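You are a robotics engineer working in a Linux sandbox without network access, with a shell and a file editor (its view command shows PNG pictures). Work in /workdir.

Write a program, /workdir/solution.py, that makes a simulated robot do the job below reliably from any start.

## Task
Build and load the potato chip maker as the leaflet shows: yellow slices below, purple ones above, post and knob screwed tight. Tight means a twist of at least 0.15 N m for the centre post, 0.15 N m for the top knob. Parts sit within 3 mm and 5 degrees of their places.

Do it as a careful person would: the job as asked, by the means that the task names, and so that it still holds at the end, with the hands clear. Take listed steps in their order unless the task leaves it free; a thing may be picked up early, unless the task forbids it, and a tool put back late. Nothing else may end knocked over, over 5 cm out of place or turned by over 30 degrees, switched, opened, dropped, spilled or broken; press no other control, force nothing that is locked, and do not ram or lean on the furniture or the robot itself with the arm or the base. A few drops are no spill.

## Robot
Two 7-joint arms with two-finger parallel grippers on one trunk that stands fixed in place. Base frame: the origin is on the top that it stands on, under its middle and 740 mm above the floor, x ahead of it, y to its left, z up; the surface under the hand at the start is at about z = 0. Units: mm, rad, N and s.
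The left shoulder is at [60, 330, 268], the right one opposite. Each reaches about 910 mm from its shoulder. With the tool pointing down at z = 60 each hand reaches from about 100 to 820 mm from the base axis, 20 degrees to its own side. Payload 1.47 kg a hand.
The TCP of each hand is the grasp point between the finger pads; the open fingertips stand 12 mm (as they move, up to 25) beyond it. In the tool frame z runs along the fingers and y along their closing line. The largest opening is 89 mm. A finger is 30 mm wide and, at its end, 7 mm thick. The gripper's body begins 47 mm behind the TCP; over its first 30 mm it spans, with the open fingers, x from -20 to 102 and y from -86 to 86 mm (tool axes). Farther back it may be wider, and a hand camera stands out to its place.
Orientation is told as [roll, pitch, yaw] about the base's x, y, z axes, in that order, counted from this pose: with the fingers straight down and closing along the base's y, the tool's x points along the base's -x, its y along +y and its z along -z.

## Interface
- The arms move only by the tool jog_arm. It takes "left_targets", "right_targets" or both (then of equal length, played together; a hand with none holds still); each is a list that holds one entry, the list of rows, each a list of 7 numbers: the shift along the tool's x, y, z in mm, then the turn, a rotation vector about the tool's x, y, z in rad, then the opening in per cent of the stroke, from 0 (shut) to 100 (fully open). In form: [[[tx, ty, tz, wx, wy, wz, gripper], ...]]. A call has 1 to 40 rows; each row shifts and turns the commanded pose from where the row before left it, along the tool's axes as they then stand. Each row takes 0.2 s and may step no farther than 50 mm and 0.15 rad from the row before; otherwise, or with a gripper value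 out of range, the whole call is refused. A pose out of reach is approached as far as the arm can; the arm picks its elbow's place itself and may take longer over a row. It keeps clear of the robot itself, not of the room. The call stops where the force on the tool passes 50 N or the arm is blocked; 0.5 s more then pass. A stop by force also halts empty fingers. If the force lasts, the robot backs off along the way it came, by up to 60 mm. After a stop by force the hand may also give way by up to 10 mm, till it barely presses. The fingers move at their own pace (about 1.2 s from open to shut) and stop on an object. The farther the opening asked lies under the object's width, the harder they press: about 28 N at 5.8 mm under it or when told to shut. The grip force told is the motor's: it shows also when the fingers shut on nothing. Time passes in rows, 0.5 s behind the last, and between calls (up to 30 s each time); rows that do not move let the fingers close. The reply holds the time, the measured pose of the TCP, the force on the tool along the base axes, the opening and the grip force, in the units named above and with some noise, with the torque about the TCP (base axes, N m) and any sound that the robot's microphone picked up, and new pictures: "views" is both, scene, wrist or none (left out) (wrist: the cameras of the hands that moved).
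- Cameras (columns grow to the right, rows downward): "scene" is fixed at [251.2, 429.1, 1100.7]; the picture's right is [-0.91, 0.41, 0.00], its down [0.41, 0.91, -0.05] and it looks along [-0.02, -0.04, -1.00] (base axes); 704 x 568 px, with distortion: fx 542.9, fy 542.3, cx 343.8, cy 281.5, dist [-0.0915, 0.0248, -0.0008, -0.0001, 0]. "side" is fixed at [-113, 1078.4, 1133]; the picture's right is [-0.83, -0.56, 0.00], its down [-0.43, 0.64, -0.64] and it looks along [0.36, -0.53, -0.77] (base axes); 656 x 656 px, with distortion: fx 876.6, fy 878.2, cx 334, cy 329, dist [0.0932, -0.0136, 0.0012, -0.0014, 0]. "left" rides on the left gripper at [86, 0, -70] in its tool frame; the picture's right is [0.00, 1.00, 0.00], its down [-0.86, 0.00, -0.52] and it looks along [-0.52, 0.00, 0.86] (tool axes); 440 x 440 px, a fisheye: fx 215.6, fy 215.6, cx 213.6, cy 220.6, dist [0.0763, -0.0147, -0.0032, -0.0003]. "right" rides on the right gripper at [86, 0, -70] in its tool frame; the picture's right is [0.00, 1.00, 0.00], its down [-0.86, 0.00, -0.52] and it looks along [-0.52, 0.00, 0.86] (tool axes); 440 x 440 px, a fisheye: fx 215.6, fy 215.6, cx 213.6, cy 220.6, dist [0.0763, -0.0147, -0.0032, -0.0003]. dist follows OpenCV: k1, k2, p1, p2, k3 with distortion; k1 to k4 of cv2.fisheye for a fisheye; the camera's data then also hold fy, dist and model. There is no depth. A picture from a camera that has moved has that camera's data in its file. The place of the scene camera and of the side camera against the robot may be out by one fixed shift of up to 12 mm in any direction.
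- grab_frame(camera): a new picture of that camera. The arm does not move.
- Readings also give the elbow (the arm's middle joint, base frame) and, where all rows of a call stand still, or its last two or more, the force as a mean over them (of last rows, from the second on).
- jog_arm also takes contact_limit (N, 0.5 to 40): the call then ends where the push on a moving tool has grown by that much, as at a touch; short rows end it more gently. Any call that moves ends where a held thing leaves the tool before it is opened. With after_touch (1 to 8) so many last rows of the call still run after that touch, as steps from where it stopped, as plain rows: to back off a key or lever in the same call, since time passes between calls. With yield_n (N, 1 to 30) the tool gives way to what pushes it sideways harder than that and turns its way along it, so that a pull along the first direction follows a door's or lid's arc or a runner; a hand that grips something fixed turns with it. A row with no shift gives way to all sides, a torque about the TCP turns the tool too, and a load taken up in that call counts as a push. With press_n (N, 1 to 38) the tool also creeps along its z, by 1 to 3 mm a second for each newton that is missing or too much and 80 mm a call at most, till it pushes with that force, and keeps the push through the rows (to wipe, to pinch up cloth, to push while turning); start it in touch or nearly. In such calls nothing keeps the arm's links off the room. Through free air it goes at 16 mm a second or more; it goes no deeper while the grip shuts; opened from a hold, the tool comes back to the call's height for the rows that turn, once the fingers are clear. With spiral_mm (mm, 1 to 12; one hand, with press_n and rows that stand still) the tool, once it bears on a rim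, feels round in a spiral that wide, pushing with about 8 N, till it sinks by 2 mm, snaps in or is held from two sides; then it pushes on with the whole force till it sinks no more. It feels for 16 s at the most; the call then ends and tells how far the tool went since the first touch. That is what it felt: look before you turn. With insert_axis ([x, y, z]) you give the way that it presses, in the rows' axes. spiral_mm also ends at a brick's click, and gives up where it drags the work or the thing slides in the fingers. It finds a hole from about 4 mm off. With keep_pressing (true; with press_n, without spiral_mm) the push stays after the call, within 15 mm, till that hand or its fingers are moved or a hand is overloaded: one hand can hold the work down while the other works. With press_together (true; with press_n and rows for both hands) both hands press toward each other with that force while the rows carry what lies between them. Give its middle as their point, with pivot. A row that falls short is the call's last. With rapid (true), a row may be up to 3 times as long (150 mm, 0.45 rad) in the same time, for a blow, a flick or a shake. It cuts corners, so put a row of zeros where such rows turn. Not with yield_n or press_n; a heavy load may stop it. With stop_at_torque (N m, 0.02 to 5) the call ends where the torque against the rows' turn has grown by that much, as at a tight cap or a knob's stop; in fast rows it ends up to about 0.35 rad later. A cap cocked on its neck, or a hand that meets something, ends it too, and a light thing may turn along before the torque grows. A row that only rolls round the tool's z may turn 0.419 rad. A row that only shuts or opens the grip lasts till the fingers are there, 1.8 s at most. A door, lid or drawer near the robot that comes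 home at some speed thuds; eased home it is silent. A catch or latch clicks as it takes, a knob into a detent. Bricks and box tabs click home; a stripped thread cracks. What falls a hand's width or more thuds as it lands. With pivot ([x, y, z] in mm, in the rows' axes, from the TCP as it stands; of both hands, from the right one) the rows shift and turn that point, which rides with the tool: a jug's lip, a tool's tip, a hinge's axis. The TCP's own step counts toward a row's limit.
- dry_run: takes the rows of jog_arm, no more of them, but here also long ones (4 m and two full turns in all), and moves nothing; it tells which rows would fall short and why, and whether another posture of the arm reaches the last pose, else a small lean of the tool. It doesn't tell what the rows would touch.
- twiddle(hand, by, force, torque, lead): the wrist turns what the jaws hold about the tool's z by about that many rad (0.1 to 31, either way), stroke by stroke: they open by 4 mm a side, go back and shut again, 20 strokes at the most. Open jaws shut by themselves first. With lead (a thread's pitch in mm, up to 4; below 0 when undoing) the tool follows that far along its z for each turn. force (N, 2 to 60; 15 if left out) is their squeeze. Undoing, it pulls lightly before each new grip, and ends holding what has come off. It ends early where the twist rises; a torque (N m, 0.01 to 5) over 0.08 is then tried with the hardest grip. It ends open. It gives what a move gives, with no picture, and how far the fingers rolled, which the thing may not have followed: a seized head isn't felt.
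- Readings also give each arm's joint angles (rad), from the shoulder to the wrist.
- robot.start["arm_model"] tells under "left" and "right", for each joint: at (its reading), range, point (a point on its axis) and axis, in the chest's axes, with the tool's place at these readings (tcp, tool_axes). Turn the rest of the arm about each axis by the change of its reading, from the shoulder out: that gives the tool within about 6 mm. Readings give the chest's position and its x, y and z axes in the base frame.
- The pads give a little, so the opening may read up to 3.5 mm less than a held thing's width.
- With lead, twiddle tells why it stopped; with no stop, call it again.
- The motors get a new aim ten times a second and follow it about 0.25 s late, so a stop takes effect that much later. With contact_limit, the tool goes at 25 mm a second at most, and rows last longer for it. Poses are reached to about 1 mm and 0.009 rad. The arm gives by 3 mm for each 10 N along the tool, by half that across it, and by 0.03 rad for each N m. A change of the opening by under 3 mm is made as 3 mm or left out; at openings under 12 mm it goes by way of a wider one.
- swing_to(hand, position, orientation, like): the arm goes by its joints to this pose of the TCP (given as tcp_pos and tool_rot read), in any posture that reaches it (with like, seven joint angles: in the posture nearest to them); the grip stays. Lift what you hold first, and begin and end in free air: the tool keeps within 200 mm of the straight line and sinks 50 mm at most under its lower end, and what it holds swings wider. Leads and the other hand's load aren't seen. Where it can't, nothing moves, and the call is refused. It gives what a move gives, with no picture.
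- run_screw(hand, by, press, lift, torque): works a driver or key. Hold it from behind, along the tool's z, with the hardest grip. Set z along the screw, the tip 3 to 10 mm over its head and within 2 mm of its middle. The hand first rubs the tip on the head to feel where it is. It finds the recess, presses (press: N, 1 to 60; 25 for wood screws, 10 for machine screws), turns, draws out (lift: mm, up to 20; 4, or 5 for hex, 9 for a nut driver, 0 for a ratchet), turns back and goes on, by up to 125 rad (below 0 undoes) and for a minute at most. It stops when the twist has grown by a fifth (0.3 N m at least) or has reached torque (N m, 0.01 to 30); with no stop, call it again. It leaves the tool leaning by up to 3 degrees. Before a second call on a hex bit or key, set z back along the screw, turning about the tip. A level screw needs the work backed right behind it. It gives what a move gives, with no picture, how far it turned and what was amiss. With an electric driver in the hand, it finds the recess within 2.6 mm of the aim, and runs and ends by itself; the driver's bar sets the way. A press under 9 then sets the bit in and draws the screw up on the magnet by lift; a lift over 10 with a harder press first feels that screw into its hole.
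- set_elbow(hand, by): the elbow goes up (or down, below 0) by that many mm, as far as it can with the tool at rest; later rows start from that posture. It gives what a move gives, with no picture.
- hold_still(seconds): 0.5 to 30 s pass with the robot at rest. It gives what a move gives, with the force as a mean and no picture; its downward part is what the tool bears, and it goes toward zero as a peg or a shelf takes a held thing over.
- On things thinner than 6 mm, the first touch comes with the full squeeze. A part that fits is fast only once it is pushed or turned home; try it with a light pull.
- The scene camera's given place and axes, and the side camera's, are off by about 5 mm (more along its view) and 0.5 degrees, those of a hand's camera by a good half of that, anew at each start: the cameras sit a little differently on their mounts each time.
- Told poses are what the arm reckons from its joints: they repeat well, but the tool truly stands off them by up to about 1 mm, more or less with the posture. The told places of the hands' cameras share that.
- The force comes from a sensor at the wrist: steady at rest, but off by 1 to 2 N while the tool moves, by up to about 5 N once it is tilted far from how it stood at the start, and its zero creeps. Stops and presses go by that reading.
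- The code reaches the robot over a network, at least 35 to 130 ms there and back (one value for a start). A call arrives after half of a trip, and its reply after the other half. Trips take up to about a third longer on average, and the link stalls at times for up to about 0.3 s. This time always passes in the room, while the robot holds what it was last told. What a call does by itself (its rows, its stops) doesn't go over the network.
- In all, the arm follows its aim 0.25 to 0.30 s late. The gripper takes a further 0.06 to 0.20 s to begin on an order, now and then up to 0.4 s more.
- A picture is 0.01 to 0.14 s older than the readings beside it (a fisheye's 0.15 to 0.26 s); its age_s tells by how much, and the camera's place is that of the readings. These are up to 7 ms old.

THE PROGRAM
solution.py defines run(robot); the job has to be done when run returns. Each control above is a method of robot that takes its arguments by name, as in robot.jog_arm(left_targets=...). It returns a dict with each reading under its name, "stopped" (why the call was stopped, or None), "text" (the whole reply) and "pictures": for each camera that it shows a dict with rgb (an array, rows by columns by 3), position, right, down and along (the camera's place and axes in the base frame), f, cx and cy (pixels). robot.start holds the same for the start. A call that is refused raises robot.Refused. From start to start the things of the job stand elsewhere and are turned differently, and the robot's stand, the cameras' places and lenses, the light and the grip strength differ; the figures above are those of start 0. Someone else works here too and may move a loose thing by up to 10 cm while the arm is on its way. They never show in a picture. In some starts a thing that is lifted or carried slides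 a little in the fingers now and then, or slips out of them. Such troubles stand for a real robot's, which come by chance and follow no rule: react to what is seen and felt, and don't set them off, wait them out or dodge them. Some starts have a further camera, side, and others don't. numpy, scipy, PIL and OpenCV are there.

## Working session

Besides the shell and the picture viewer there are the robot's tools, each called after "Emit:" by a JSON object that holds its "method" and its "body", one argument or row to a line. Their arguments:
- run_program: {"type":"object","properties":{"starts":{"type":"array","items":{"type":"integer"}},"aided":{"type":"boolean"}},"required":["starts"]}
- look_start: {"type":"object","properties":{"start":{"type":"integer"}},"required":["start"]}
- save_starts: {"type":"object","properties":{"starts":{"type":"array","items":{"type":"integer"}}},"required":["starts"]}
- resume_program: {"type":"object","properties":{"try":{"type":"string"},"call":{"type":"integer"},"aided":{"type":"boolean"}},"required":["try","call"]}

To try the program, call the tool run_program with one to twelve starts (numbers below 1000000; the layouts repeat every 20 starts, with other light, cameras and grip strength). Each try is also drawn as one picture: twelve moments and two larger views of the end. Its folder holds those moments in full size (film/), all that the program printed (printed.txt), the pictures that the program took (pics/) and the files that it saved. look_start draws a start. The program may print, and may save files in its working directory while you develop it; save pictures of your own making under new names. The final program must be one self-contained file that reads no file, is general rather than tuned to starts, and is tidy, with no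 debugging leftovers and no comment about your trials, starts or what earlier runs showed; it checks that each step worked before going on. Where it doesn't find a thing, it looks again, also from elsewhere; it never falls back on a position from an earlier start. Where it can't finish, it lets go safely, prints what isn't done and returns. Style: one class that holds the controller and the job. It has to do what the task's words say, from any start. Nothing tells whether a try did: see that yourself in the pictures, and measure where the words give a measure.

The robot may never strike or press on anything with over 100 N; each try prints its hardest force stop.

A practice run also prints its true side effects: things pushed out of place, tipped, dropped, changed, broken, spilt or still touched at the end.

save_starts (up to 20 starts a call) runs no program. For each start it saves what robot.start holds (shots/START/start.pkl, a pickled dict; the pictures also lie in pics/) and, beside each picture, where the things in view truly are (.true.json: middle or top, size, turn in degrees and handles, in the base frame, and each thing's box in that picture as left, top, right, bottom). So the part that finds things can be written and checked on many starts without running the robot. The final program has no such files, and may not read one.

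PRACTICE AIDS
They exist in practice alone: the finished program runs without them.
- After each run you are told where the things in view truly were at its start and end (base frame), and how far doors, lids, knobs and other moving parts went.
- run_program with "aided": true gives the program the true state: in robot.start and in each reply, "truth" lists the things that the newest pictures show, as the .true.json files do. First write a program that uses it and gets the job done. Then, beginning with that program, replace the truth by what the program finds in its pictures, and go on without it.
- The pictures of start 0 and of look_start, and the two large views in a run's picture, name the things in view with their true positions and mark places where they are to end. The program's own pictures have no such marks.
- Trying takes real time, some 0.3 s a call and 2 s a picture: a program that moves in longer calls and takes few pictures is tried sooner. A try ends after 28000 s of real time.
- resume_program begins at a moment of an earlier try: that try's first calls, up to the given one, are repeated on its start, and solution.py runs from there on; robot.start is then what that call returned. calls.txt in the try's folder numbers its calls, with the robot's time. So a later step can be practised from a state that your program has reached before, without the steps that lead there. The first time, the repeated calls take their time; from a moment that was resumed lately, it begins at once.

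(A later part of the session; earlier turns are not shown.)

```bash
cd /workdir && cmp solution.py dev/final_v6.py && sed -n 680,1130p solution.py
```

```text
def slice_lean(view, slot, colour):
    """How far the slice in a ring's slot leans, seen edge-on; None if there is none."""
    leans = np.radians(np.arange(-11, 11.1, 0.5))
    arc = np.radians(np.arange(-35, 16, 5))
    crest = SLICE_R * np.stack([np.sin(arc), 0 * arc, np.cos(arc)], 1)
    points = crest + np.multiply.outer(np.outer(leans, crest[:, 2] + 19), [0, 1, 0])
    at = {y: sample(view.tints[colour], project(view, apply(slot, points + [0, y, 0]))) for y in (0, -4, 4, -9, 9)}
    score = np.median(at[0] - np.maximum.reduce([np.minimum(at[-4], at[4]), at[-9], at[9]]), 1)
    strong = leans[score > 0.6 * score.max()]
    return float(strong.min() + strong.max()) / 2 if score.max() > 0.035 else None


# ---------------------------------------------------------------- the job

RING_Z = (DISH_FLOOR, DISH_FLOOR + HUB_H + POST_H)
SEAT_Z = {"post": RING_Z[0] + HUB_H, "knob": RING_Z[1] + HUB_H}
PITCH = {"post": 3.0, "knob": 1.25}
THREAD = {"post": 9.0, "knob": 7.5}
TIGHT, SEATED, FIRM = 0.15, 0.22, 0.28  # twists: the least to last, the peak that tells the seat, and the aim
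KNOB_AIM = 0.6    # how far the knob is aimed beyond the upper ring's middle, as the camera sees it
KNOB_DRAG = 0.09  # how far the knob takes the upper ring along as it is tightened

TRAVEL_Z = 200.0
MEETING = np.array([380.0, 180.0, 310.0])
HOME = {"left": (np.array([270.0, 330.0, 250.0]), tool_axes(-np.pi / 2)),
        "right": (np.array([440.0, -330.0, 270.0]), tool_axes(np.pi / 2))}
TUCKED = {hand: (np.array([270.0, SHOULDER[hand][1], 280.0]), HOME[hand][1]) for hand in HANDS}
LOOKOUTS = np.arange(-480.0, 481, 160)  # along the worktop, from the dish
ALL_ROUND = np.arange(12) * SIXTH / 2
NUDGES = [np.zeros(3), *(1.3 * heading(np.array([0, 3, 1, 4, 2, 5]) * SIXTH)), *(2.5 * heading(ALL_ROUND[1::2]))]

# How things are held from above. The fingertips go beyond the height "at" of the thing,
# where there is room for that; leans (degrees) are tried where an upright tool cannot reach.
Grip = namedtuple("Grip", "width opening at beyond room hover turns leans")
LEANS = (0, -7, 7, -14, 14, -20, 20)
SLICE_GRIP = Grip(SLICE_T, 18.0, 0.0, -4.0, 7.0, 45.0, (0, np.pi), (0, -10, 10, -20, 20, 30, 40))
GRIPS = {"ring": Grip(2 * HUB_R, 34.5, 13.0, 5.0, 7.5, 50.0, ALL_ROUND[1::2], LEANS),
         "post": Grip(2 * POST_R, 46.0, 45.0, 12.0, 12.0, 80.0, ALL_ROUND, LEANS),
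         "knob": Grip(2 * KNOB_R, 44.0, 15.0, 11.0, 11.0, 50.0, ALL_ROUND, LEANS),
         "yellow": SLICE_GRIP, "purple": SLICE_GRIP}


def grasps(kind, pose, leans=None):
    """The tool poses in which the fingers hold a thing by its top."""
    grip, found = GRIPS[kind], []
    for lean in np.radians(leans or grip.leans):
        beyond = min(grip.beyond, (grip.room - FINGER_HALF * abs(np.sin(lean))) / np.cos(lean))
        for turn in grip.turns:
            axes = tool_axes(turn, lean)
            found.append(compose(pose, (grip.at * UP + (beyond - tip_length(grip.width)) * axes[:, 2], axes)))
    return found


def fallen_grasps(kind, pose):
    """Ways to pick up a fallen thing: its pose with z to its free side, the tool's pose, the width gripped."""
    def posed(across, free):
        return pose[0], np.array([across, np.cross(free, across), free]).T

    found, leans = [], (0, -0.25, 0.25)
    if kind not in COLOURS:
        width, top = GRIPS[kind].width, pose[1][:, 2]
        if top[2] < -0.8:
            thing, tools = pose, [(pose[0], tool_axes(yaw, lean)) for yaw in ALL_ROUND for lean in leans]
        else:
            across, ends = unit(np.cross(UP, top)), {"post": (12, POST_H - 2), "knob": (-5, KNOB_H + 5)}[kind]
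            thing = posed(np.cross(across, top), top)
            tools = [(apply(pose, end * UP), closing_along(side * turned(roll * top) @ across, lean))
                     for end, side, roll, lean in itertools.product(ends, (1, -1), leans, leans)]
        return [(thing, backed(tool, tip_length(width) - 4), width) for tool in tools]
    normal = pose[1][:, 1]
    if abs(normal[2]) < 0.6:
        level = unit(np.cross(normal, UP))
        thing = posed(level, np.cross(level, normal))
        found += [(thing, tool, SLICE_T) for tool in grasps(kind, thing)]
    elif abs(normal[2]) > 0.94:  # it lies flat, where only level fingertips catch its rim
        normal, leans = UP, (0,)
    for yaw in bearing(normal) + np.arange(24) * SIXTH / 4:
        across = unit(np.cross(normal, np.cross(heading(yaw), normal)) + 1e-6 * UP)
        for axes in (closing_along(across, lean) for lean in leans if abs(across[2]) < 0.2):
            free = np.cross(across, normal)
            thing = posed(across, free * np.copysign(1, free @ axes @ [-0.2, 0, 1]))
            tools = [compose((pose[0], axes), upright([x, 0, -tip_length(2 * SLICE_R)])) for x in (0, -5, 5, -9, 9)]
            found += [(thing, tool, 2 * SLICE_R) for tool in tools]
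    return found


def blocks_top(kind, hold):
    """Whether fingers or camera leave the other hand no room at the top of a part with this pose on the tool."""
    sideways = kind in THREAD and hold[1][2, 2] > -0.6
    return sideways and apply(invert(hold), [PADS, CAMERA])[:, 2].max() > 22


def in_the_way(tool, opening, points):
    """How many of some points the gripper would meet on its way to a pose."""
    x, y, z = apply(invert(tool), points).T
    behind, aside = tip_length(opening) - z, np.abs(y) - opening / 2
    thickness = np.interp(behind, [12, 14, 34, 60], [8, 16, 20, 62])
    fingers = (np.abs(x) < FINGER_HALF + 1) & (behind > 0) & (aside > -3) & (aside < thickness)
    return np.count_nonzero(fingers | (z < -45) & (np.abs(x - 41) < 66) & (np.abs(y) < 90))


class ChipMaker:
    """The controller of both arms, and the job. A step that does not work raises RuntimeError."""

    def __init__(self, robot):
        self.robot = robot
        self.state = robot.start
        self.opening = {hand: STROKE for hand in HANDS}
        self.mount = {}                 # each hand camera's pose on its tool
        self.barred = {hand: [] for hand in HANDS}  # the postures that a swing did not get to
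        self.parked = set()
        self.held = None
        self.known = {}                 # the poses of the things that were seen
        self.lost = {}                  # where things went missing
        self.clearings = []             # the free places, where parts have been taken away
        self.spent = []                 # the grasps that have not got hold of a fallen thing
        self.stock = {}                 # the colours in the rack's slots
        self.rings = []                 # how the rings on the dish are turned
        self.filled = [set(), set()]    # the filled slots of the lower and the upper ring
        self.gaps = {}                  # how far the post and the knob have still to go on their threads
        self.failures = Counter()       # those of the present step, by the number of slices in place

    @property
    def tries(self):
        """How often the present step has failed at the point where it now is."""
        return self.failures[sum(map(len, self.filled))]

    # ------------------------------------------------------------ moving

    def tool(self, hand):
        turn = Rotation.from_euler("xyz", self.state[hand + "_tool_rot"]).as_matrix()
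        return np.array(self.state[hand + "_tcp_pos"], float), turn @ DOWN

    def width(self, hand):
        return float(self.state[hand + "_width"])

    def twist(self, hand):
        return float(self.state[hand + "_moment"][2])

    def jog(self, hand, steps, views="none", **options):
        """Plays rows of six numbers; tells why they were stopped, if they were."""
        rows = [[*map(float, step), min(100.0, 100 * float(self.opening[hand]) / STROKE)] for step in steps]
        for first in range(0, len(rows), 40):
            self.state = self.robot.jog_arm(**{hand + "_targets": [rows[first:first + 40]]}, views=views, **options)
            if self.state["stopped"]:
                break
        self.check_hold()
        return self.state["stopped"]

    def steps(self, hand, pose, stride):
        """The rows that lead straight to a pose."""
        position, axes = self.tool(hand)
        shift, turn = pose[0] - position, turn_between(axes, pose[1])
        count = int(max(np.linalg.norm(shift) / stride, np.linalg.norm(turn) / 0.145)) + 1
        return [[*shift @ axes @ turned(turn * k / count) / count, *turn / count] for k in range(count)]

    def move(self, hand, pose, stride=45.0):
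        """Moves straight through free air."""
        if stopped := self.jog(hand, self.steps(hand, pose, stride)):
            raise RuntimeError(stopped)
        if np.linalg.norm(self.tool(hand)[0] - pose[0]) > 12:
            raise RuntimeError(f"the {hand} arm fell short")

    def settle(self, hand, pose):
        """Goes to a pose, and again while the pads stand off it, above all sideways."""
        for _ in range(4):
            here = self.tool(hand)
            miss = (apply(here, PADS) - apply(pose, PADS)) @ pose[1] / [0.5, 0.4, 1.0]
            if np.linalg.norm(miss) < 1 and np.linalg.norm(turn_between(here[1], pose[1])) < 0.012:
                return
            self.move(hand, pose, 20.0)

    def feel(self, hand, pose, force, stride=4.0):
        """Goes gently to a pose; tells how far above it the tool came to rest."""
        self.jog(hand, self.steps(hand, pose, stride), contact_limit=force)
        return float(self.tool(hand)[0][2] - pose[0][2])

    def lower(self, hand, pose, force, stride):
        """Like feel, but goes on straight down as long as a touch proves to be a mere graze."""
        left = self.feel(hand, pose, force, stride)
        sunk = np.inf
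        while left > 2 and sunk > 1:
            sunk = left - self.feel(hand, (at_height(self.tool(hand)[0], pose[0][2]), pose[1]), force, 1.0)
            left -= sunk
        return left

    def rise(self, hand, by):
        self.move(hand, raised(self.tool(hand), by), 15.0)

    def set_fingers(self, hand, opening):
        self.opening[hand] = opening
        self.jog(hand, np.zeros((2, 6)))

    def postures(self, hand, poses):
        return joint_angles(self.robot.start["arm_model"][hand], np.array(self.state["chest position"], float), poses)

    def swing(self, hand, goal):
        """Goes by the joints, so that the arm arrives with its elbow up."""
        start, pose = self.tool(hand), righted(goal)
        if righted(start) is not start:
            self.move(hand, righted(start))
        posture = self.postures(hand, [pose])[0]
        if np.isnan(posture).any():
            raise RuntimeError(f"the {hand} arm cannot reach")
        try:
            self.state = self.robot.swing_to(hand=hand, position=pose[0].tolist(), like=posture.tolist(),
                                             orientation=Rotation.from_matrix(pose[1] @ DOWN).as_euler("xyz").tolist())
            trouble = self.state["stopped"]
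        except self.robot.Refused as refusal:
            trouble = str(refusal)
        self.check_hold()
        if trouble:
            self.barred[hand].append(posture)
            raise RuntimeError(trouble)
        if pose is not goal:
            self.move(hand, goal)

    def travel(self, hand, goal):
        """Lifts, swings across above everything on the worktop, and lowers."""
        start = self.tool(hand)
        if flat(goal[0] - start[0]) > 15 or np.linalg.norm(turn_between(start[1], goal[1])) > 0.2:
            if start[0][2] < TRAVEL_Z - 5:
                self.move(hand, (at_height(start[0], TRAVEL_Z), start[1]))
            self.swing(hand, (at_height(goal[0], max(goal[0][2], TRAVEL_Z)), goal[1]))
        if np.linalg.norm(goal[0] - self.tool(hand)[0]) > 3:
            self.move(hand, goal)

    def park(self, hand):
        """Draws an arm back from under the shelf, and lifts it out of the other one's way."""
        if hand not in self.parked:
            self.travel(hand, HOME[hand])
            self.swing(hand, TUCKED[hand])
            self.parked.add(hand)
            self.swing(hand, raised(TUCKED[hand], 250))

    def unpark(self, hand):
        if hand in self.parked:
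            self.swing(hand, TUCKED[hand])
            self.swing(hand, HOME[hand])
            self.parked.discard(hand)

    def go(self, hand, goal):
        """Takes a hand to a pose, with the other arm out of the way."""
        self.park(OTHER[hand])
        self.unpark(hand)
        self.travel(hand, goal)

    def elbow_room(self, hand, postures):
        """How far the elbow stays from the wall, which is beside the right shoulder if the work is far to the left."""
        if hand == "left":
            return np.full(len(postures), np.inf)
        wall = 150 + (max(240 - self.known["dish"][0][1], 0) if "dish" in self.known else 0)
        turn, behind = postures[:, 0], -298 * np.sin(postures[:, 1] + 0.18)
        return wall - 45 - 85 * np.cos(turn) - behind * np.sin(turn)

    def strain(self, hand, poses):
        """How awkward each tool pose is for an arm; infinite where it is out of reach or has no room."""
        def clearance(points, arm):
            return np.array([min(map(flat, apply(pose, points) - SHOULDER[arm])) for pose in poses])

        above = [(at_height(position, max(position[2], TRAVEL_Z)), axes) for position, axes in poses]
        low, high = np.split(self.postures(hand, [*poses, *above]), 2)
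        lean = np.array([slant(-axes[:, 2]) for _, axes in poses])
        own, other, room = clearance(PALM, hand), clearance([PADS, CAMERA], OTHER[hand]), self.elbow_room(hand, high)
        excess = [5 * (low[:, 3] - 3.0), 2 * (1.3 - high[:, 3]), (85 - own) / 5, (280 - other) / 50, (30 - room) / 10]
        excess += [12 * (np.abs(high - posture).max(1) < 0.3) for posture in self.barred[hand]]
        limits = [other > 150, room > 10, low[:, 3] < 3.11, high[:, 3] > 0.8, low[:, 5] > 0.2, np.abs(low[:, 6]) < 2.85]
        return np.where(np.all(limits, 0), 6 * lean + 0.2 * low[:, 6] ** 2 + np.maximum(excess, 0).sum(0), np.inf)

    def easiest(self, poses, hands=HANDS, extra=lambda hand: 0):
        """The hand, and the number of the tool pose, with the least strain and extra cost."""
        costs = np.array([self.strain(hand, poses) + extra(hand) if poses else np.inf for hand in hands])
        if not np.isfinite(costs.min()):
            raise RuntimeError("the place is out of reach")
        which, index = np.unravel_index(np.argmin(costs), costs.shape)
        return hands[which], index

    # ------------------------------------------------------------ seeing

    def picture(self, hand):
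        self.jog(hand, np.zeros((1, 6)), views="wrist")
        return self.state["pictures"][hand]

    def calibrate(self, hand):
        """Finds from the open fingers where the camera sits on the hand."""
        if self.tries:
            self.travel(hand, (HOME[hand][0], tool_axes(np.pi / 2 - self.tries * np.pi / 5)))
        picture = self.picture(hand)
        told = told_pose(picture)
        fingers = fit_fingers(make_view(picture, told), self.tool(hand))
        if fingers.match < max(0.85 - 0.1 * self.tries, 0.3):
            raise RuntimeError(f"the {hand} camera does not show its fingers well")
        self.mount[hand] = compose(invert(fingers.pose), told)

    def look(self, hand):
        picture, tool = self.picture(hand), self.tool(hand)
        view = make_view(picture, compose(tool, self.mount[hand]))
        hide_hand(view, tool, self.width(hand))
        return view

    def overlook(self, point, ahead, hands=HANDS):
        """A view from a point, or from so far ahead of it; at 75 the camera is straight above it."""
        poses = [(point + ahead * heading(yaw), tool_axes(yaw)) for yaw in ALL_ROUND + 0.2 * self.tries]
        hand, index = self.easiest(poses, hands, lambda one: 0.7 * (one in self.parked))
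        self.opening[hand] = STROKE
        self.go(hand, poses[index])
        return self.look(hand)

    def outline(self, kind):
        if kind == "rack":
            return partial(rack_outline, stock=self.stock)
        if kind == "dish":
            return partial(dish_outline, covers=RING_Z[1:len(self.rings)])
        return ring_outline if kind == "ring" else solid_outline(kind)

    def detect(self, view, kind, near, half):
        """The things of a kind that stand on their own in a square round a point."""
        if kind == "dish":
            return find_dish(view, self.outline(kind), near, half)
        if kind == "rack":
            return find_rack(view, near, half)
        near = at_height(near, 3.0)
        fits = find_rings([view], near, half) if kind == "ring" else find_standing(view, kind, near, half)
        if kind == "knob" and "post" in self.known:
            fits = [one for one in fits if flat(one.pose[0] - self.known["post"][0]) > POST_H]
        return [one for one in fits if "dish" in self.known and flat(one.pose[0] - self.known["dish"][0]) > DISH_R]

    def search(self, kind):
        """Looks over the worktop, from one place after another, until the thing is seen."""
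        middle = 140 if kind == "dish" else self.place("dish")[0][1]
        first = middle + {"dish": 0, "rack": 300}.get(kind, -450)
        for y in sorted(middle + LOOKOUTS + 15 * self.tries, key=lambda y: abs(y - first)):
            lookouts = [(np.array([340.0, y, 240.0]), tool_axes(yaw)) for yaw in (np.pi, np.pi / 2, -np.pi / 2)]
            try:
                hand, index = self.easiest(lookouts, (self.held.hand,) if self.held else HANDS,
                                           lambda one: np.array([0, 3, 3]) + (one in self.parked))
            except RuntimeError:
                continue
            if not self.held:
                self.opening[hand] = STROKE
            self.go(hand, lookouts[index])
            view = self.look(hand)
            for other in ("dish", "rack", "ring", "post", "knob"):
                if other not in self.known and (fits := self.detect(view, other, np.array([330.0, y, 0]), 340)):
                    self.known[other] = fits[0].pose
            if kind in self.known:
                return
        self.lost[kind] = np.array([330.0, first, 0])
        raise RuntimeError(f"the {kind} is nowhere to be seen")

    def place(self, kind):
            self.search(kind)
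        return self.known[kind]

    def confirm(self, views, kind):
        """Refines a thing's pose; tells whether it still stands where it was thought to."""
        before = self.known.pop(kind)
        if kind in ("dish", "rack"):
            before = at_height(before[0], 0), before[1]
        spread = {"dish": [0.3, 0, 0, 0], "rack": [0.7, 0, 0, 0.03], "ring": [2, 0.004, 0.004, 0.04]}
        seen = fit(views, self.outline(kind), before, [4, 4, *spread.get(kind, [2, 0, 0, 0])], (8, 5, 3, 2))
        if seen.seen < 0.2 or seen.match < (0.5 if kind == "rack" else 0.6):
            fits = self.detect(views[-1], kind, before[0], 130)
            if not fits:
                raise RuntimeError(f"the {kind} is not where it was")
            seen = min(fits, key=lambda one: flat(one.pose[0] - before[0]))
            if kind == "rack" and seen.pose[1][:, 0] @ before[1][:, 0] < 0:
                seen.pose = spun(seen.pose, np.pi)
        self.known[kind] = seen.pose
        return flat(seen.pose[0] - before[0]) < 8 and np.linalg.norm(turn_between(before[1], seen.pose[1])) < 0.1

    def on_axis(self, height, yaw=0.0):
        """An upright pose on the dish's axis."""
        return upright(at_height(self.place("dish")[0], height), yaw)

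    def slot(self, tier, k):
        return compose(self.on_axis(RING_Z[tier], self.rings[tier]), RING_SLOTS[k])

    def skew(self):
        """How far the upper ring's slots are turned from those of the lower ring."""
        return wrap(self.rings[1] - self.rings[0], SIXTH)

    def see_ring(self, view):
        """Refines where the dish is, and how the uppermost ring on it is turned."""
        tier = len(self.rings) - 1
        seen = fit_ring(view, self.on_axis(RING_Z[tier], self.rings[tier]), [3, 3, 0.3, 0.002, 0.002, 0.05],
                        hub=tier >= len(self.gaps), filled=self.filled[tier], colour=COLOURS[tier])
        if seen.match < 0.4:
            del self.known["dish"]
            raise RuntimeError("the ring is not where it was put")
        self.known["dish"] = upright(at_height(seen.pose[0], 0))
        self.rings[tier] = bearing(seen.pose[1][:, 0])

    def survey_ring(self, tier):
        """Sees which slots of a ring are filled; gives those whose slices lean."""
        view = self.overlook(self.on_axis(RING_Z[tier] + 135)[0], 75)
        self.see_ring(view)
        leans = {k: slice_lean(view, self.slot(tier, k), COLOURS[tier]) for k in range(6)}
        self.filled[tier] = {k for k, lean in leans.items() if lean is not None}
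        return [k for k in self.filled[tier] if abs(leans[k]) > 0.05]

    def survey_rack(self):
        """Sees which slice stands in which slot of the rack."""
        self.stock = {}
        for _ in range(2):
            view = self.overlook(at_height(self.place("rack")[0], TRAVEL_Z), -20, ("left",))
            if self.confirm([view], "rack"):
                break
        self.stock = slices_in(view, self.known["rack"])

    # ------------------------------------------------------------ holding

    def holds(self, hand, width):
        """Whether the fingers rest on something that wide; the force of a light pinch tells too little."""
        pressing = self.opening[hand] > 0 or self.state[hand + "_gripper_force"] > 3
        return pressing and max(width - 5.5, 0.8) < self.width(hand) < width + 2

    def check_hold(self, seen=True):
        held = self.held
        if held and not (seen and self.holds(held.hand, held.width)):
            self.held, self.lost[held.kind] = None, self.tool(held.hand)[0]
            raise RuntimeError(f"the {name_of(held.kind)} slipped out of the fingers")

    def take_hold(self, hand, kind, pose, width):
        """Checks that the closed fingers have a thing, and notes how it sits in them."""
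        if not self.holds(hand, width):
            raise RuntimeError(f"the fingers missed the {name_of(kind)}")
        self.lost.pop(kind, None)
        position, axes = compose(invert(self.tool(hand)), pose)
        self.held = SimpleNamespace(hand=hand, kind=kind, width=width, pose=(position * [1, 0, 1], axes),
                                    origin=self.held.origin if self.held else pose)

    def grab(self, hand, kind, pose, grasp):
        """From above a thing: goes down round it, grips it and lifts it."""
        self.settle(hand, raised(grasp, 30))
        if self.feel(hand, grasp, 5) > 2.5:
            raise RuntimeError(f"the fingers met something on their way round the {name_of(kind)}")
        self.set_fingers(hand, 0.0)
        self.take_hold(hand, kind, pose, GRIPS[kind].width)
        self.rise(hand, 35)

    def let_go(self):
        held, self.held = self.held, None
        self.set_fingers(held.hand, max(GRIPS[held.kind].opening, held.width + 4))
        self.rise(held.hand, GRIPS[held.kind].hover + 5)

    def carrying(self, pose):
        """The tool pose that brings the held thing to a pose."""
        return compose(pose, invert(self.held.pose))
```

```bash
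cd /workdir && sed -n 1130,1698p solution.py
```

```text
    def inspect_hold(self, view):
        """Sees whether the held part has shifted in the fingers, then masks it in the view."""
        held, tool = self.held, self.tool(self.held.hand)
        before = compose(tool, held.pose)
        if held.kind == "ring":
            seen, bodies = fit_ring(view, before, [2, 2, 3, 0.03, 0.03, 0.05]), [cylinder(RING_R + 2, 0, SLOT_H)]
        else:
            pads = compose(tool, upright(PADS))
            inner = compose(invert(pads), before)
            outline, bodies = placed(solid_outline(held.kind), inner), SOLIDS[held.kind][1]
            play = 0.0 if held.kind in COLOURS else 2.0  # a slice's rim is held by the very fingertips
            seen = fit([view], outline, pads, [2, 0.2, play, 0.01, 0.05, 0], (8, 5, 3, 2))
            seen.pose = compose(seen.pose, inner)
        gripped = GRIPS[held.kind].at * UP
        shift, turn = apply(seen.pose, gripped) - apply(before, gripped), turn_between(before[1], seen.pose[1])
        self.check_hold(seen.match > 0.3 or self.opening[held.hand] == 0)
        if seen.match > 0.55:
            shifted = np.linalg.norm(shift) > 2.5 or flat(turn) > 0.06
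            held.pose = compose(invert(tool), seen.pose) if shifted else spun(held.pose, turn[2])
        for body in bodies:
            paint(view, view.free, apply(compose(tool, held.pose), body), 0)

    def take(self, kind, goal):
        """Picks up a standing part in a way that can bring it to a goal."""
        grip, pose = GRIPS[kind], self.place(kind)

        def arrival(hand):
            costs = self.strain(hand, grasps(kind, goal)).reshape(len(grip.leans), -1)
            return np.repeat(costs.min(1), len(grip.turns))

        hand, index = self.easiest(grasps(kind, pose), extra=arrival)
        self.opening[hand] = grip.opening
        views = []
        if kind != "ring":
            asides = [raised(grasps(kind, spun(pose, turn))[index], 110) for turn in (-1.5, 1.5, -0.7, 0.7, 0)]
            self.go(hand, asides[self.easiest(asides, (hand,), lambda _: [0, 0, 3, 3, 9])[1]])
            views.append(self.look(hand))
        self.go(hand, raised(grasps(kind, pose)[index], grip.hover))
        if not self.confirm(views + [self.look(hand)], kind):
            raise RuntimeError(f"the {kind} was moved")
        pose = self.known.pop(kind)
        self.grab(hand, kind, pose, grasps(kind, pose)[index])
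        self.clearings.append(pose[0])

    def take_slice(self, colour):
        """Takes the next slice from the rack, or strikes it off the stock if it is not in its slot."""
        hand, rack = "left", self.place("rack")
        k = max((k for k in self.stock if self.stock[k] == colour), key=lambda k: compose(rack, RACK_SLOTS[k])[0][0])
        pose = compose(rack, RACK_SLOTS[k])
        _, index = self.easiest(grasps(colour, pose), (hand,))
        aside = compose(pose, upright([0, 50 * np.sign(pose[1][0, 1]), 35]))
        self.opening[hand] = SLICE_GRIP.opening
        self.go(hand, grasps(colour, aside)[index])
        view = self.look(hand)
        if not self.confirm([view], "rack"):
            raise RuntimeError("the rack was moved")
        pose = compose(self.known["rack"], RACK_SLOTS[k])
        seen = fit([view], slotted_outline(colour), pose, [2, 1, 0.3, 0.01, 0, 0.02], (6, 4, 3, 2))
        del self.stock[k]
        if seen.match > 0.3:
            pose = at_height(seen.pose[0], RACK_SLICE_Z), pose[1]
            self.grab(hand, colour, pose, grasps(colour, pose)[index])

    def put_back(self):
        """Lowers the held thing where it was picked up, and lets go once it rests."""
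        if self.held:
            hand, origin = self.held.hand, self.held.origin
            poses = [self.carrying(origin)] + [(origin[0], tool_axes(yaw)) for yaw in ALL_ROUND]
            pose = poses[self.easiest(poses, (hand,), lambda _: [0] + [6] * len(ALL_ROUND))[1]]
            self.go(hand, raised(pose, 80))
            self.lower(hand, raised(pose, -3), 4, 3.0)
            self.let_go()

    # ------------------------------------------------------------ fetching what has fallen

    def standing(self):
        """The bodies of the slices in their slots, and of the post and knob where they are known to stand."""
        things = [(colour, compose(self.place("rack"), RACK_SLOTS[k])) for k, colour in self.stock.items()]
        things += [(COLOURS[tier], self.slot(tier, k)) for tier in (0, 1) for k in self.filled[tier]]
        things += [(kind, self.on_axis(SEAT_Z[kind])) for kind in self.gaps]
        things += [(kind, self.known[kind]) for kind in THREAD if kind in self.known and kind not in self.lost]
        return [apply(pose, body) for kind, pose in things for body in SOLIDS[kind][1]]

    def clutter(self):
        """Points on all that is known to stand on the worktop."""
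        points = self.standing() + [apply(self.on_axis(0), circle(DISH_RIM * UP, DISH_R - 1, 200)[0])]
        if "rack" in self.known:
            points.append(apply(self.known["rack"], sheet(*RACK_HALF, RACK_H)))
        for tier in range(len(self.rings)):
            points += [apply(self.slot(tier, k), sheet(26, 5, SLOT_H - PLATE_H - SLICE_R)) for k in range(6)]
            points += [apply(self.on_axis(RING_Z[tier]), circle(UP, radius, 150)[0]) for radius in range(76, 15, -6)]
        return np.vstack(points)

    def rests(self, kind, pose):
        """Whether there is something for a thing to rest on, as there is not for one printed on the leaflet."""
        lowest = min(apply(pose, SOLIDS[kind][1][0]), key=lambda point: point[2])
        on_rack = "rack" in self.known and all(np.abs(apply(invert(self.known["rack"]), lowest))[:2] - 20 < RACK_HALF)
        on_dish = flat(lowest - self.on_axis(0)[0]) < DISH_R + 20
        spare_ring = HUB_H * (kind == "post")
        return lowest[2] > -9 and (lowest[2] < 9 + spare_ring or on_rack or on_dish)

    def find_stray(self, kind, first_sight=True):
        """Looks from all sides, first where it went missing, for a thing in any pose."""
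        dish = self.on_axis(0)[0]
        first, places = self.lost.get(kind, dish), [np.array([300.0, y, 0]) for y in dish[1] + LOOKOUTS]
        nearest = np.clip(first, places[0] - [40, 0, 0], places[-1] + [100, 0, 0])
        for near in [nearest, *sorted(places, key=lambda at: flat(at - first))]:
            poses = [(at_height(near, TRAVEL_Z), tool_axes(yaw + 0.2 * self.tries)) for yaw in ALL_ROUND]
            hand, index = self.easiest(poses, extra=lambda one: flat(near - SHOULDER[one]) / 300 + (one in self.parked))
            self.opening[hand] = STROKE
            views = []
            for pose in (poses[(index + turn) % 12] for turn in (-3, 0, 3)):
                if np.isfinite(self.strain(hand, [pose])[0]):
                    self.go(hand, pose)
                    views.append(self.look(hand))
            for view, body in itertools.product(views, self.standing()):
                paint(view, view.free, swollen(body, 2.0), 0)
            if kind == "ring":
                seats = [self.on_axis(z)[0] for z in RING_Z[:len(self.rings)]]
                fits = [one for z in (3, 18, 40, RING_Z[1]) for one in find_rings(views, near + z * UP, 190, 0.15)
                        if all(np.linalg.norm(one.pose[0] - seat) > 15 for seat in seats)]
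                fits = sorted(best_first(fits, 0.4, 0.6), key=lambda one: flat(one.pose[0] - first))
            else:
                fits = find_fallen(views, kind, near, 190)
            fits = [one for one in fits if kind == "ring" or self.rests(kind, one.pose)]
            if fits:
                self.lost[kind] = fits[0].pose[0]
                if first_sight and flat(fits[0].pose[0] - near) > 100:
                    return self.find_stray(kind, first_sight=False)
                return fits[0].pose, views
        raise RuntimeError(f"the {name_of(kind)} is nowhere to be seen")

    def slide_clear(self, colour, middle):
        """Slides a lying slice under a leaning fingertip to where the fingers can point straight down at it."""
        def ground(way):
            return max(clutter[np.linalg.norm((clutter - middle - way)[:, :2], axis=1) < 15, 2], default=0.0)

        def level(way):
            spots = [*np.linspace(0 * way, way, 12), *(way + 20 * heading(ALL_ROUND))]
            return 150 < (middle + way)[0] < 450 and np.ptp([ground(spot) for spot in spots]) < 1

        clutter, corner = self.clutter(), np.array([FINGER_HALF - 3, 0, 0])
        ways = [way for length in (40, 70, 100, 150, 200) for way in length * heading(ALL_ROUND) if level(way)]
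        ends = [(middle + way + 20 * UP, tool_axes(np.pi)) for way in ways]
        hand, index = self.easiest(ends, extra=lambda _: [flat(way) / 100 for way in ways])
        way, tools = ways[index], []
        for yaw, lean in itertools.product(ALL_ROUND, (-0.45, -0.3, -0.15, 0.15, 0.3, 0.45)):
            tools.append(compose((middle, tool_axes(yaw, lean)), upright(np.sign(lean) * corner - tip_length(0) * UP)))
        blocked = [any(in_the_way((tool[0] + part * way + 3 * UP, tool[1]), 0, clutter) for part in (0, 0.5, 1))
                   for tool in tools]
        arrival = self.strain(hand, [(position + way, axes) for position, axes in tools])
        tool = tools[self.easiest(tools, (hand,), lambda _: np.where(blocked, np.inf, arrival))[1]]
        self.opening[hand] = 0.0
        self.go(hand, raised(tool, 30))
        self.settle(hand, raised(tool, 12))
        if self.feel(hand, raised(tool, -6), 2, 1.0) > 14:
            raise RuntimeError("the fingers met something on their way to the slice")
        here = self.tool(hand)
        self.jog(hand, [[0] * 6] * 4 + self.steps(hand, (here[0] + way, here[1]), 5.0), press_n=2)
        self.lost[colour] = middle + way
        self.rise(hand, 30)

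    def pick_up(self, kind, pose, views):
        """Picks up a fallen thing: a slice by its faces or else its rim, a post or knob if possible by its foot."""
        def cost(thing, tool, width):
            above, beside = (in_the_way(raised(tool, by), max(width + 6, 22), clutter) for by in (30, 2))
            edge_on = width == 2 * SLICE_R and abs(unit(apply(tool, CAMERA) - thing[0]) @ thing[1][:, 1]) < 0.3
            awkward = 2 * (thing[1][:, 2] @ tool[1][:, 0] > 0.3) + 5 * edge_on
            repeats = sum(np.interp(tool[1][:, 0] @ axes[:, 0], [0, 0.97, 1], [0, 2, 6])
                          for position, axes in self.spent if flat(position - tool[0]) < 30)
            return np.inf if above else 2 * np.sqrt(beside) + width / 10 + awkward + repeats

        def detours(one):
            blocking = np.array([blocks_top(kind, compose(invert(tool), thing)) for thing, tool, _ in options])
            relay = kind in THREAD and not self.reaches_thread(OTHER[one], kind)
            return (one in self.parked) + blocking * flat(self.clearings[0] - SHOULDER[one]) / 70 + 4 * relay

        clutter = self.clutter()
        ground = max(clutter[np.linalg.norm(clutter - pose[0], axis=1) < 7, 2], default=0.0)
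        pose = raised(pose, max(ground + SLICE_T / 2 - pose[0][2], 0))
        options = fallen_grasps(kind, pose)
        costs = np.array([cost(*option) for option in options])
        try:
            hand, index = self.easiest([tool for _, tool, _ in options], extra=lambda one: costs + detours(one))
        except RuntimeError:
            if kind in COLOURS and abs(pose[1][2, 1]) > 0.8:
                self.slide_clear(kind, pose[0])
            raise
        thing, tool, width = options[index]
        self.spent.append(tool)
        self.opening[hand] = max(width + 6, 22)
        self.go(hand, raised(tool, 45))
        seen = fit([*views, self.look(hand)], solid_outline(kind), thing, [3, 3, 3, 0, 0, 0])
        thing, tool = seen.pose, (tool[0] + seen.pose[0] - thing[0], tool[1])
        if width == SLICE_T:
            self.grab(hand, kind, thing, tool)
        else:
            self.settle(hand, raised(tool, 35))
            if kind in COLOURS:
                thing = self.pinch_rim(hand, kind, thing, tool)
            else:
                self.touch_down(hand, kind, tool)
                self.set_fingers(hand, 0.0)
            self.take_hold(hand, kind, thing, width)
            self.rise(hand, 45)
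            view, tool = self.look(hand), self.tool(hand)
            self.held.pose = compose(invert(tool), right_way_round([view], kind, compose(tool, self.held.pose)))
            self.inspect_hold(view)
        self.spent.clear()

    def touch_down(self, hand, kind, tool):
        """Lowers the open fingers round a lying thing until they touch what it lies on."""
        if self.feel(hand, raised(tool, 8), 3) < 2:
            self.settle(hand, raised(tool, 8))
        left = self.feel(hand, raised(tool, -5), 3, 1.0)
        if left > max(7, 6 + self.tries):
            raise RuntimeError(f"the fingers met something on their way round the {name_of(kind)}")

    def pinch_rim(self, hand, colour, pose, tool):
        """Lifts a slice a little by its rim, lightly since a firm squeeze there breaks it; gives its pose."""
        for opening in 2 * SLICE_R - np.array([0.7, 0.9, 0.9, 0.9, 1.3]):
            self.touch_down(hand, colour, tool)
            self.rise(hand, tip_length(opening) - tip_length(self.width(hand)) + 0.3)
            self.set_fingers(hand, opening)
            lift = 8 + self.feel(hand, raised(self.tool(hand), 8), 5)
            view = self.look(hand)
            lying, lifted = (fit([view], solid_outline(colour), raised(pose, by), [1, 1, 1, 0.05, 0, 0], (4, 3, 2))
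                             for by in (0, lift))
            if lifted.match > lying.match + 0.1:
                return lifted.pose
            self.set_fingers(hand, 2 * SLICE_R + 6)
            if lying.match < 0.4:
                break
        raise RuntimeError("the fingers missed the slice's rim")

    def set_aside(self, hand):
        """Puts the held part down in the clear, where a hand can take it: by its foot if it lies, else by its top."""
        held, lies = self.held, blocks_top(self.held.kind, self.held.pose)
        rest = (np.array([-POST_H / 2, 0, POST_R]), turned([0, np.pi / 2, 0])) if lies else upright([0, 0, 0])
        clear = np.linalg.norm((self.clutter() - held.origin[0])[:, :2], axis=1).min() > POST_H
        places = self.clearings + [at_height(held.origin[0], 0)] * int(clear)
        poses = [compose(upright(place, yaw), rest) for place in places for yaw in ALL_ROUND]
        later = [fallen_grasps(held.kind, pose)[0][1] if lies else grasps(held.kind, pose)[0] for pose in poses]
        costs = self.strain(hand, later) + 3 * (np.arange(len(poses)) // len(ALL_ROUND))
        held.origin = poses[self.easiest([self.carrying(pose) for pose in poses], (held.hand,), lambda _: costs)[1]]
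        self.lost[held.kind] = held.origin[0]
        self.put_back()

    def reaches_thread(self, hand, kind):
        return np.isfinite(self.strain(hand, grasps(kind, self.on_axis(SEAT_Z[kind]), (0,)))).sum() > 3
< truncated lines 252-274 >
...[0]) > 4:
            raise RuntimeError(f"the fingers met something on their way round the {name_of(kind)}")
        self.set_fingers(taker, 0.0)
        self.take_hold(taker, kind, thing, GRIPS[kind].width)
        self.set_fingers(giver, self.width(giver) + 16)
        self.move(giver, backed(self.tool(giver), 80), 20.0)

    def fetch(self, kind, goal):
        """Gets hold of a part by its top, wherever it stands or lies."""
        if not self.held and kind in self.lost:
            pose, views = self.find_stray(kind)
            if kind == "ring" or slant(pose[1][:, 2]) < 0.6:
                self.known[kind] = pose if kind == "ring" else upright(pose[0])
                del self.lost[kind]
            else:
                self.pick_up(kind, pose, views)
        if not self.held:
            self.take(kind, goal)
        elif blocks_top(kind, self.held.pose):
            self.set_aside(self.held.hand)
            raise RuntimeError(f"the {kind} had to be laid aside for a better grip")
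        else:
            self.hand_over()
            if kind in THREAD and not self.reaches_thread(self.held.hand, kind):
                self.set_aside(OTHER[self.held.hand])
                raise RuntimeError(f"the {kind} had to be set down for the other hand")

    # ------------------------------------------------------------ assembling

    def hover(self, height, yaws):
        """Brings the held part above a height on the dish's axis and looks at both; gives the yaw that it took."""
        hand = self.held.hand
        tools = [self.carrying(self.on_axis(height + 23, yaw)) for yaw in yaws]
        index = self.easiest(tools, (hand,))[1]
        self.go(hand, tools[index])
        view = self.look(hand)
        self.inspect_hold(view)
        if self.held.kind == "knob":
            self.see_ring(view)
        elif not self.confirm([view], "dish"):
            raise RuntimeError("the dish was moved")
        return yaws[index]

    def touch_tip(self, tip, yaws):
        """Feels for a stud's tip with the held part's foot, beside its bore; gives the tool's height there."""
        held, yaw = self.held, self.hover(tip, yaws)
        beside = compose(self.carrying(self.on_axis(tip, yaw)), upright([0, 8, 0]))
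        self.move(held.hand, raised(beside, 20))
        slid = self.lower(held.hand, raised(beside, -8), 4, 1.5) - 8
        height = self.tool(held.hand)[0][2]
        self.rise(held.hand, 15)
        if slid < -6:
            raise RuntimeError(f"the stud is not felt under the {held.kind}")
        if abs(slid) > 2.5:
            held.pose = compose(invert(beside), raised(compose(beside, held.pose), -slid))
        return height

    def slip_on(self, tier, yaws, depth):
        """Lowers the held part over a tier's stud, and lets go once it is felt to have sunk by about that depth."""
        hand, tip = self.held.hand, RING_Z[tier] + STUD_H
        height = self.touch_tip(tip, yaws) - depth
        for nudge in NUDGES:
            yaw = self.hover(tip, yaws)
            position, axes = self.carrying(compose(self.on_axis(tip, yaw), upright(nudge)))
            seat = at_height(position - KNOB_AIM * (self.held.kind == "knob") * axes[:, 0], height), axes
            self.settle(hand, raised(seat, depth + 3))
            left = self.lower(hand, raised(seat, -3), 4, max(depth / 12, 1)) - 3
            if left < min(depth / 4, 2.5):
                self.let_go()
                return yaw
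            self.rise(hand, max(depth - left, 0) + 10)
        raise RuntimeError(f"the {self.held.kind} does not go onto its stud")

    def put_ring(self, tier):
        """Puts a ring on its stud; the upper one with its slots above those of the lower one."""
        if len(self.rings) == tier:
            yaw = self.rings[0] + KNOB_DRAG if tier else bearing(self.on_axis(0)[0] - SHOULDER["left"]) + SIXTH / 2
            self.fetch("ring", self.on_axis(RING_Z[tier], yaw))
            self.rings.append(self.slip_on(tier, yaw + np.arange(6) * SIXTH, STUD_H))
        self.survey_ring(tier)
        if tier and abs(self.skew() - KNOB_DRAG) > 0.035 and self.tries < 4:
            self.known["ring"] = self.on_axis(RING_Z[1], self.rings.pop())
            raise RuntimeError("the upper ring has turned on its stud")

    def slot_grasps(self, tier, k):
        return grasps(COLOURS[tier], self.slot(tier, k), SLICE_GRIP.leans[:5])

    def reach_slot(self, hand, tier, k):
        """Goes above a ring's slot and looks; gives the view and the grasp of a slice in that slot."""
        index = self.easiest(self.slot_grasps(tier, k), (hand,))[1]
        self.go(hand, raised(self.slot_grasps(tier, k)[index], 50))
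        view = self.look(hand)
        self.see_ring(view)
        return view, self.slot_grasps(tier, k)[index]

    def put_slice(self, tier):
        """Stands the held slice in an empty slot, on the side of its arm if that goes."""
        hand = self.held.hand
        empty = sorted(set(range(6)) - self.filled[tier], key=lambda k: flat(self.slot(tier, k)[0] - SHOULDER[hand]))
        empty = [k for k in empty if np.isfinite(self.strain(hand, self.slot_grasps(tier, k)).min())]
        if not empty:  # a slice is round, so its free side may count as the top for the other hand
            self.held.pose = compose(self.held.pose, (np.zeros(3), DOWN))
            raise RuntimeError(f"the {hand} hand does not reach an empty slot")
        k = empty[self.tries // 2 % len(empty)]
        view, grasp = self.reach_slot(hand, tier, k)
        tool = self.tool(hand)
        middle = held_middle(view, tool, apply(tool, self.held.pose[0]), COLOURS[tier])
        seat = self.slot(tier, k)[0] - grasp[1] @ apply(invert(tool), middle), grasp[1]
        self.settle(hand, raised(seat, 17))
        left = self.lower(hand, seat, 3, 2.0)
        if left > min(6 + self.tries, 10):
            raise RuntimeError("the slice did not go into its slot")
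        self.let_go()
        self.filled[tier].add(k)

    def straighten(self, tier, k):
        """Pinches a slice that leans in its slot upright."""
        hand = "left"
        self.opening[hand] = SLICE_GRIP.opening
        grasp = raised(self.reach_slot(hand, tier, k)[1], 4)
        self.settle(hand, raised(grasp, 22))
        if self.feel(hand, grasp, 3) < 3:
            self.settle(hand, grasp)
            self.set_fingers(hand, 0.0)
            self.set_fingers(hand, SLICE_GRIP.opening)
        self.rise(hand, 50)

    def load(self, tier):
        """Sees to it that an upright slice of its colour stands in each slot of a ring."""
        colour, leaning = COLOURS[tier], []
        if not self.held:
            leaning = self.survey_ring(tier)
        if not self.held and len(self.filled[tier]) < 6:
            self.survey_rack()
        while empty := 6 - len(self.filled[tier]):
            stocked = list(self.stock.values()).count(colour)
            if self.held:
                self.hand_over()
                self.put_slice(tier)
                if empty == 1:
                    leaning = self.survey_full(tier)
            elif stocked >= empty or stocked and self.tries in (3, 5, 7):  # the others may hem a fallen one in
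                self.take_slice(colour)
            else:
                self.pick_up(colour, *self.find_stray(colour))
        for _ in range(3):
            for k in leaning:
                self.straighten(tier, k)
            leaning = leaning and self.survey_full(tier)

    def survey_full(self, tier):
        leaning = self.survey_ring(tier)
        if len(self.filled[tier]) < 6:
            raise RuntimeError(f"a {COLOURS[tier]} slice is not in its slot")
        return leaning

    def see_on_thread(self, hand, kind):
        """From above: where the foot of the post or knob is on the dish's axis."""
        view = self.look(hand)
        if not self.confirm([view], "dish"):
            raise RuntimeError("the dish was moved")
        seen = best(fit([view], solid_outline(kind), self.on_axis(SEAT_Z[kind] + gap), [0.3, 0.3, 3, 0.005, 0.005, 0])
                    for gap in (0, THREAD[kind]))
        if seen.match < 0.5:
            if seen.match < 0.15 + 0.2 * self.tries and self.gaps[kind] == THREAD[kind]:
                del self.gaps[kind]
                self.lost[kind] = seen.pose[0]
            raise RuntimeError(f"the {kind} is not on its thread")
        return seen.pose[0]

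    def straddle(self, hand, kind, yaw):
        """Puts the open fingers round the post or knob; gives its foot, seen close up from two sides."""
        def grasp(foot, turn):
            return raised(grasps(kind, upright(foot, turn))[0], 3)

        self.opening[hand] = GRIPS[kind].opening
        self.go(hand, grasp(self.on_axis(SEAT_Z[kind] + GRIPS[kind].hover + 6)[0], yaw - np.pi / 2))
        foot = at_height(self.see_on_thread(hand, kind), SEAT_Z[kind] + self.gaps[kind])
        if self.feel(hand, grasp(foot, yaw - np.pi / 2), 5) > 2.5:
            raise RuntimeError(f"the fingers met something on their way round the {kind}")
        for turn in (yaw - np.pi / 2, yaw):
            self.move(hand, grasp(foot, turn))
            seen = fit([self.look(hand)], solid_outline(kind), upright(foot, turn), [2, 2, 2, 0, 0, 0])
            across = heading(turn + np.pi / 2)
            foot = foot + across * (across @ (seen.pose[0] - foot))
        return foot

    def run_down(self, hand, kind):
        """Turns the gripped post or knob by one stroke; tells whether it has come to its seat."""
        # Near the seat: slowly, and pressing harder, so that the dish does not turn along.
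        near = self.gaps[kind] < PITCH[kind] * 0.75
        rolls = [0] * 4 + [0.055] * 36 if near else [np.pi / 20] * 20
        stopped = self.jog(hand, np.outer(rolls, ROLL), press_n=9 if near else 3, stop_at_torque=SEATED)
        return "torque" in (stopped or "")

    def tighten(self, hand, kind, zero):
        """Turns the seated post or knob on in short steps until it is firm; gives the most twist that lasted."""
        twist = 0.0
        self.jog(hand, np.zeros((4, 6)), press_n=9)
        for _ in range(7):
            self.jog(hand, [ROLL * 0.09 / PITCH[kind]], press_n=9)
            twist = max(twist, self.twist(hand) - zero)
            if twist >= FIRM:
                break
        return twist

    def screw_on(self, kind):
        """Sets the post or knob on its thread, and turns it until it is firm or the fingers get it no tighter."""
        if kind not in self.gaps:
            self.fetch(kind, self.on_axis(SEAT_Z[kind]))
            self.slip_on(len(self.gaps), ALL_ROUND, STUD_H - HUB_H - THREAD[kind])
            self.gaps[kind] = THREAD[kind]
        hand, _ = self.easiest(grasps(kind, self.on_axis(SEAT_Z[kind]), (0,)))
        yaw = bearing(self.on_axis(0)[0] - SHOULDER[hand]) - np.pi / 2
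        middle, seated, twists = self.straddle(hand, kind, yaw), False, []
        for _ in range(24):
            self.settle(hand, grasps(kind, upright(at_height(middle, SEAT_Z[kind] + self.gaps[kind]), yaw))[0])
            zero = self.twist(hand)
            self.set_fingers(hand, 0.0)
            if not self.holds(hand, GRIPS[kind].width):
                raise RuntimeError(f"the fingers missed the {kind}")
            before = self.tool(hand)
            twists = [*twists, self.tighten(hand, kind, zero)] if seated else []
            seated = twists[-1] > TIGHT / 2 if twists else self.run_down(hand, kind)
            rolled = wrap(turn_between(before[1], self.tool(hand)[1])[2] - 2) + 2
            middle = (apply(before, PADS) + apply(self.tool(hand), PADS)) / 2
            self.gaps[kind] = max(self.gaps[kind] - PITCH[kind] * rolled / (2 * np.pi), 0.0)
            self.set_fingers(hand, GRIPS[kind].width + 10)
            if len(twists) == 3 or max(twists, default=0) >= FIRM:
                break
            self.jog(hand, [[0, 0, -8, 0, 0, 0]] + [ROLL * -rolled / 8] * 8)
        self.rise(hand, GRIPS[kind].hover)
        self.gaps[kind] = max(self.see_on_thread(hand, kind)[2] - SEAT_Z[kind], 0.0)
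        if max(twists, default=0) < TIGHT or self.gaps[kind] > 2.6:
            raise RuntimeError(f"the {kind} is not tight on its seat")
        print(f"The {kind} is tight at {max(twists):.2f} N m.")

    # ------------------------------------------------------------ the whole job

    def back_off(self):
        """After a setback: frees the fingers that carry nothing, and draws the hands back."""
        for hand in HANDS:
            tool, carries = self.tool(hand), self.held and self.held.hand == hand
            if not carries and self.opening[hand] < self.width(hand) - 1:
                self.set_fingers(hand, self.width(hand) + 8)
            if tool[0][2] < TRAVEL_Z - 5:
                self.rise(hand, 50)
            elif not carries and slant(-tool[1][:, 2]) > 0.5 and np.linalg.norm(tool[0] - MEETING) < 80:
                self.move(hand, backed(tool, 80), 20.0)
            elif len(self.barred[hand]) > 1 and hand not in self.parked:
                self.travel(hand, HOME[hand])

    def attempt(self, step, *arguments):
        """Tries a step until it works or keeps failing without progress; tells whether it worked."""
        self.failures.clear()
        while True:
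            try:
                step(*arguments)
                return True
            except (RuntimeError, self.robot.Refused) as trouble:
                print(f"Setback: {trouble}.")
                with suppress(RuntimeError, self.robot.Refused):
                    self.back_off()
                self.failures[sum(map(len, self.filled))] += 1
                if self.tries > 8:
                    return False

    def plan(self):
        return [("calibrating the left camera", self.calibrate, "left"),
                ("calibrating the right camera", self.calibrate, "right"),
                ("putting the lower ring on", self.put_ring, 0),
                ("loading the yellow slices", self.load, 0),
                ("screwing the centre post tight", self.screw_on, "post"),
                ("checking the yellow slices", self.load, 0),
                ("putting the upper ring on", self.put_ring, 1),
                ("screwing the top knob tight", self.screw_on, "knob"),
                ("loading the purple slices", self.load, 1)]

    def run(self):
        """Does the steps in their order; ends with empty hands clear of the work, whatever happens."""
        steps = self.plan()
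        try:
            while steps and self.attempt(*steps[0][1:]):
                steps.pop(0)
        finally:
            self.attempt(self.put_back)
            for hand in HANDS:
                self.attempt(self.park, hand)
            if steps:
                print(f"Not done: {', '.join(name for name, _, _ in steps)}.")
            elif abs(self.skew()) > np.radians(5):
                print("Not done: lining up the rings' slots, for the knob has taken the upper ring along.")


def run(robot):
    ChipMaker(robot).run()
```

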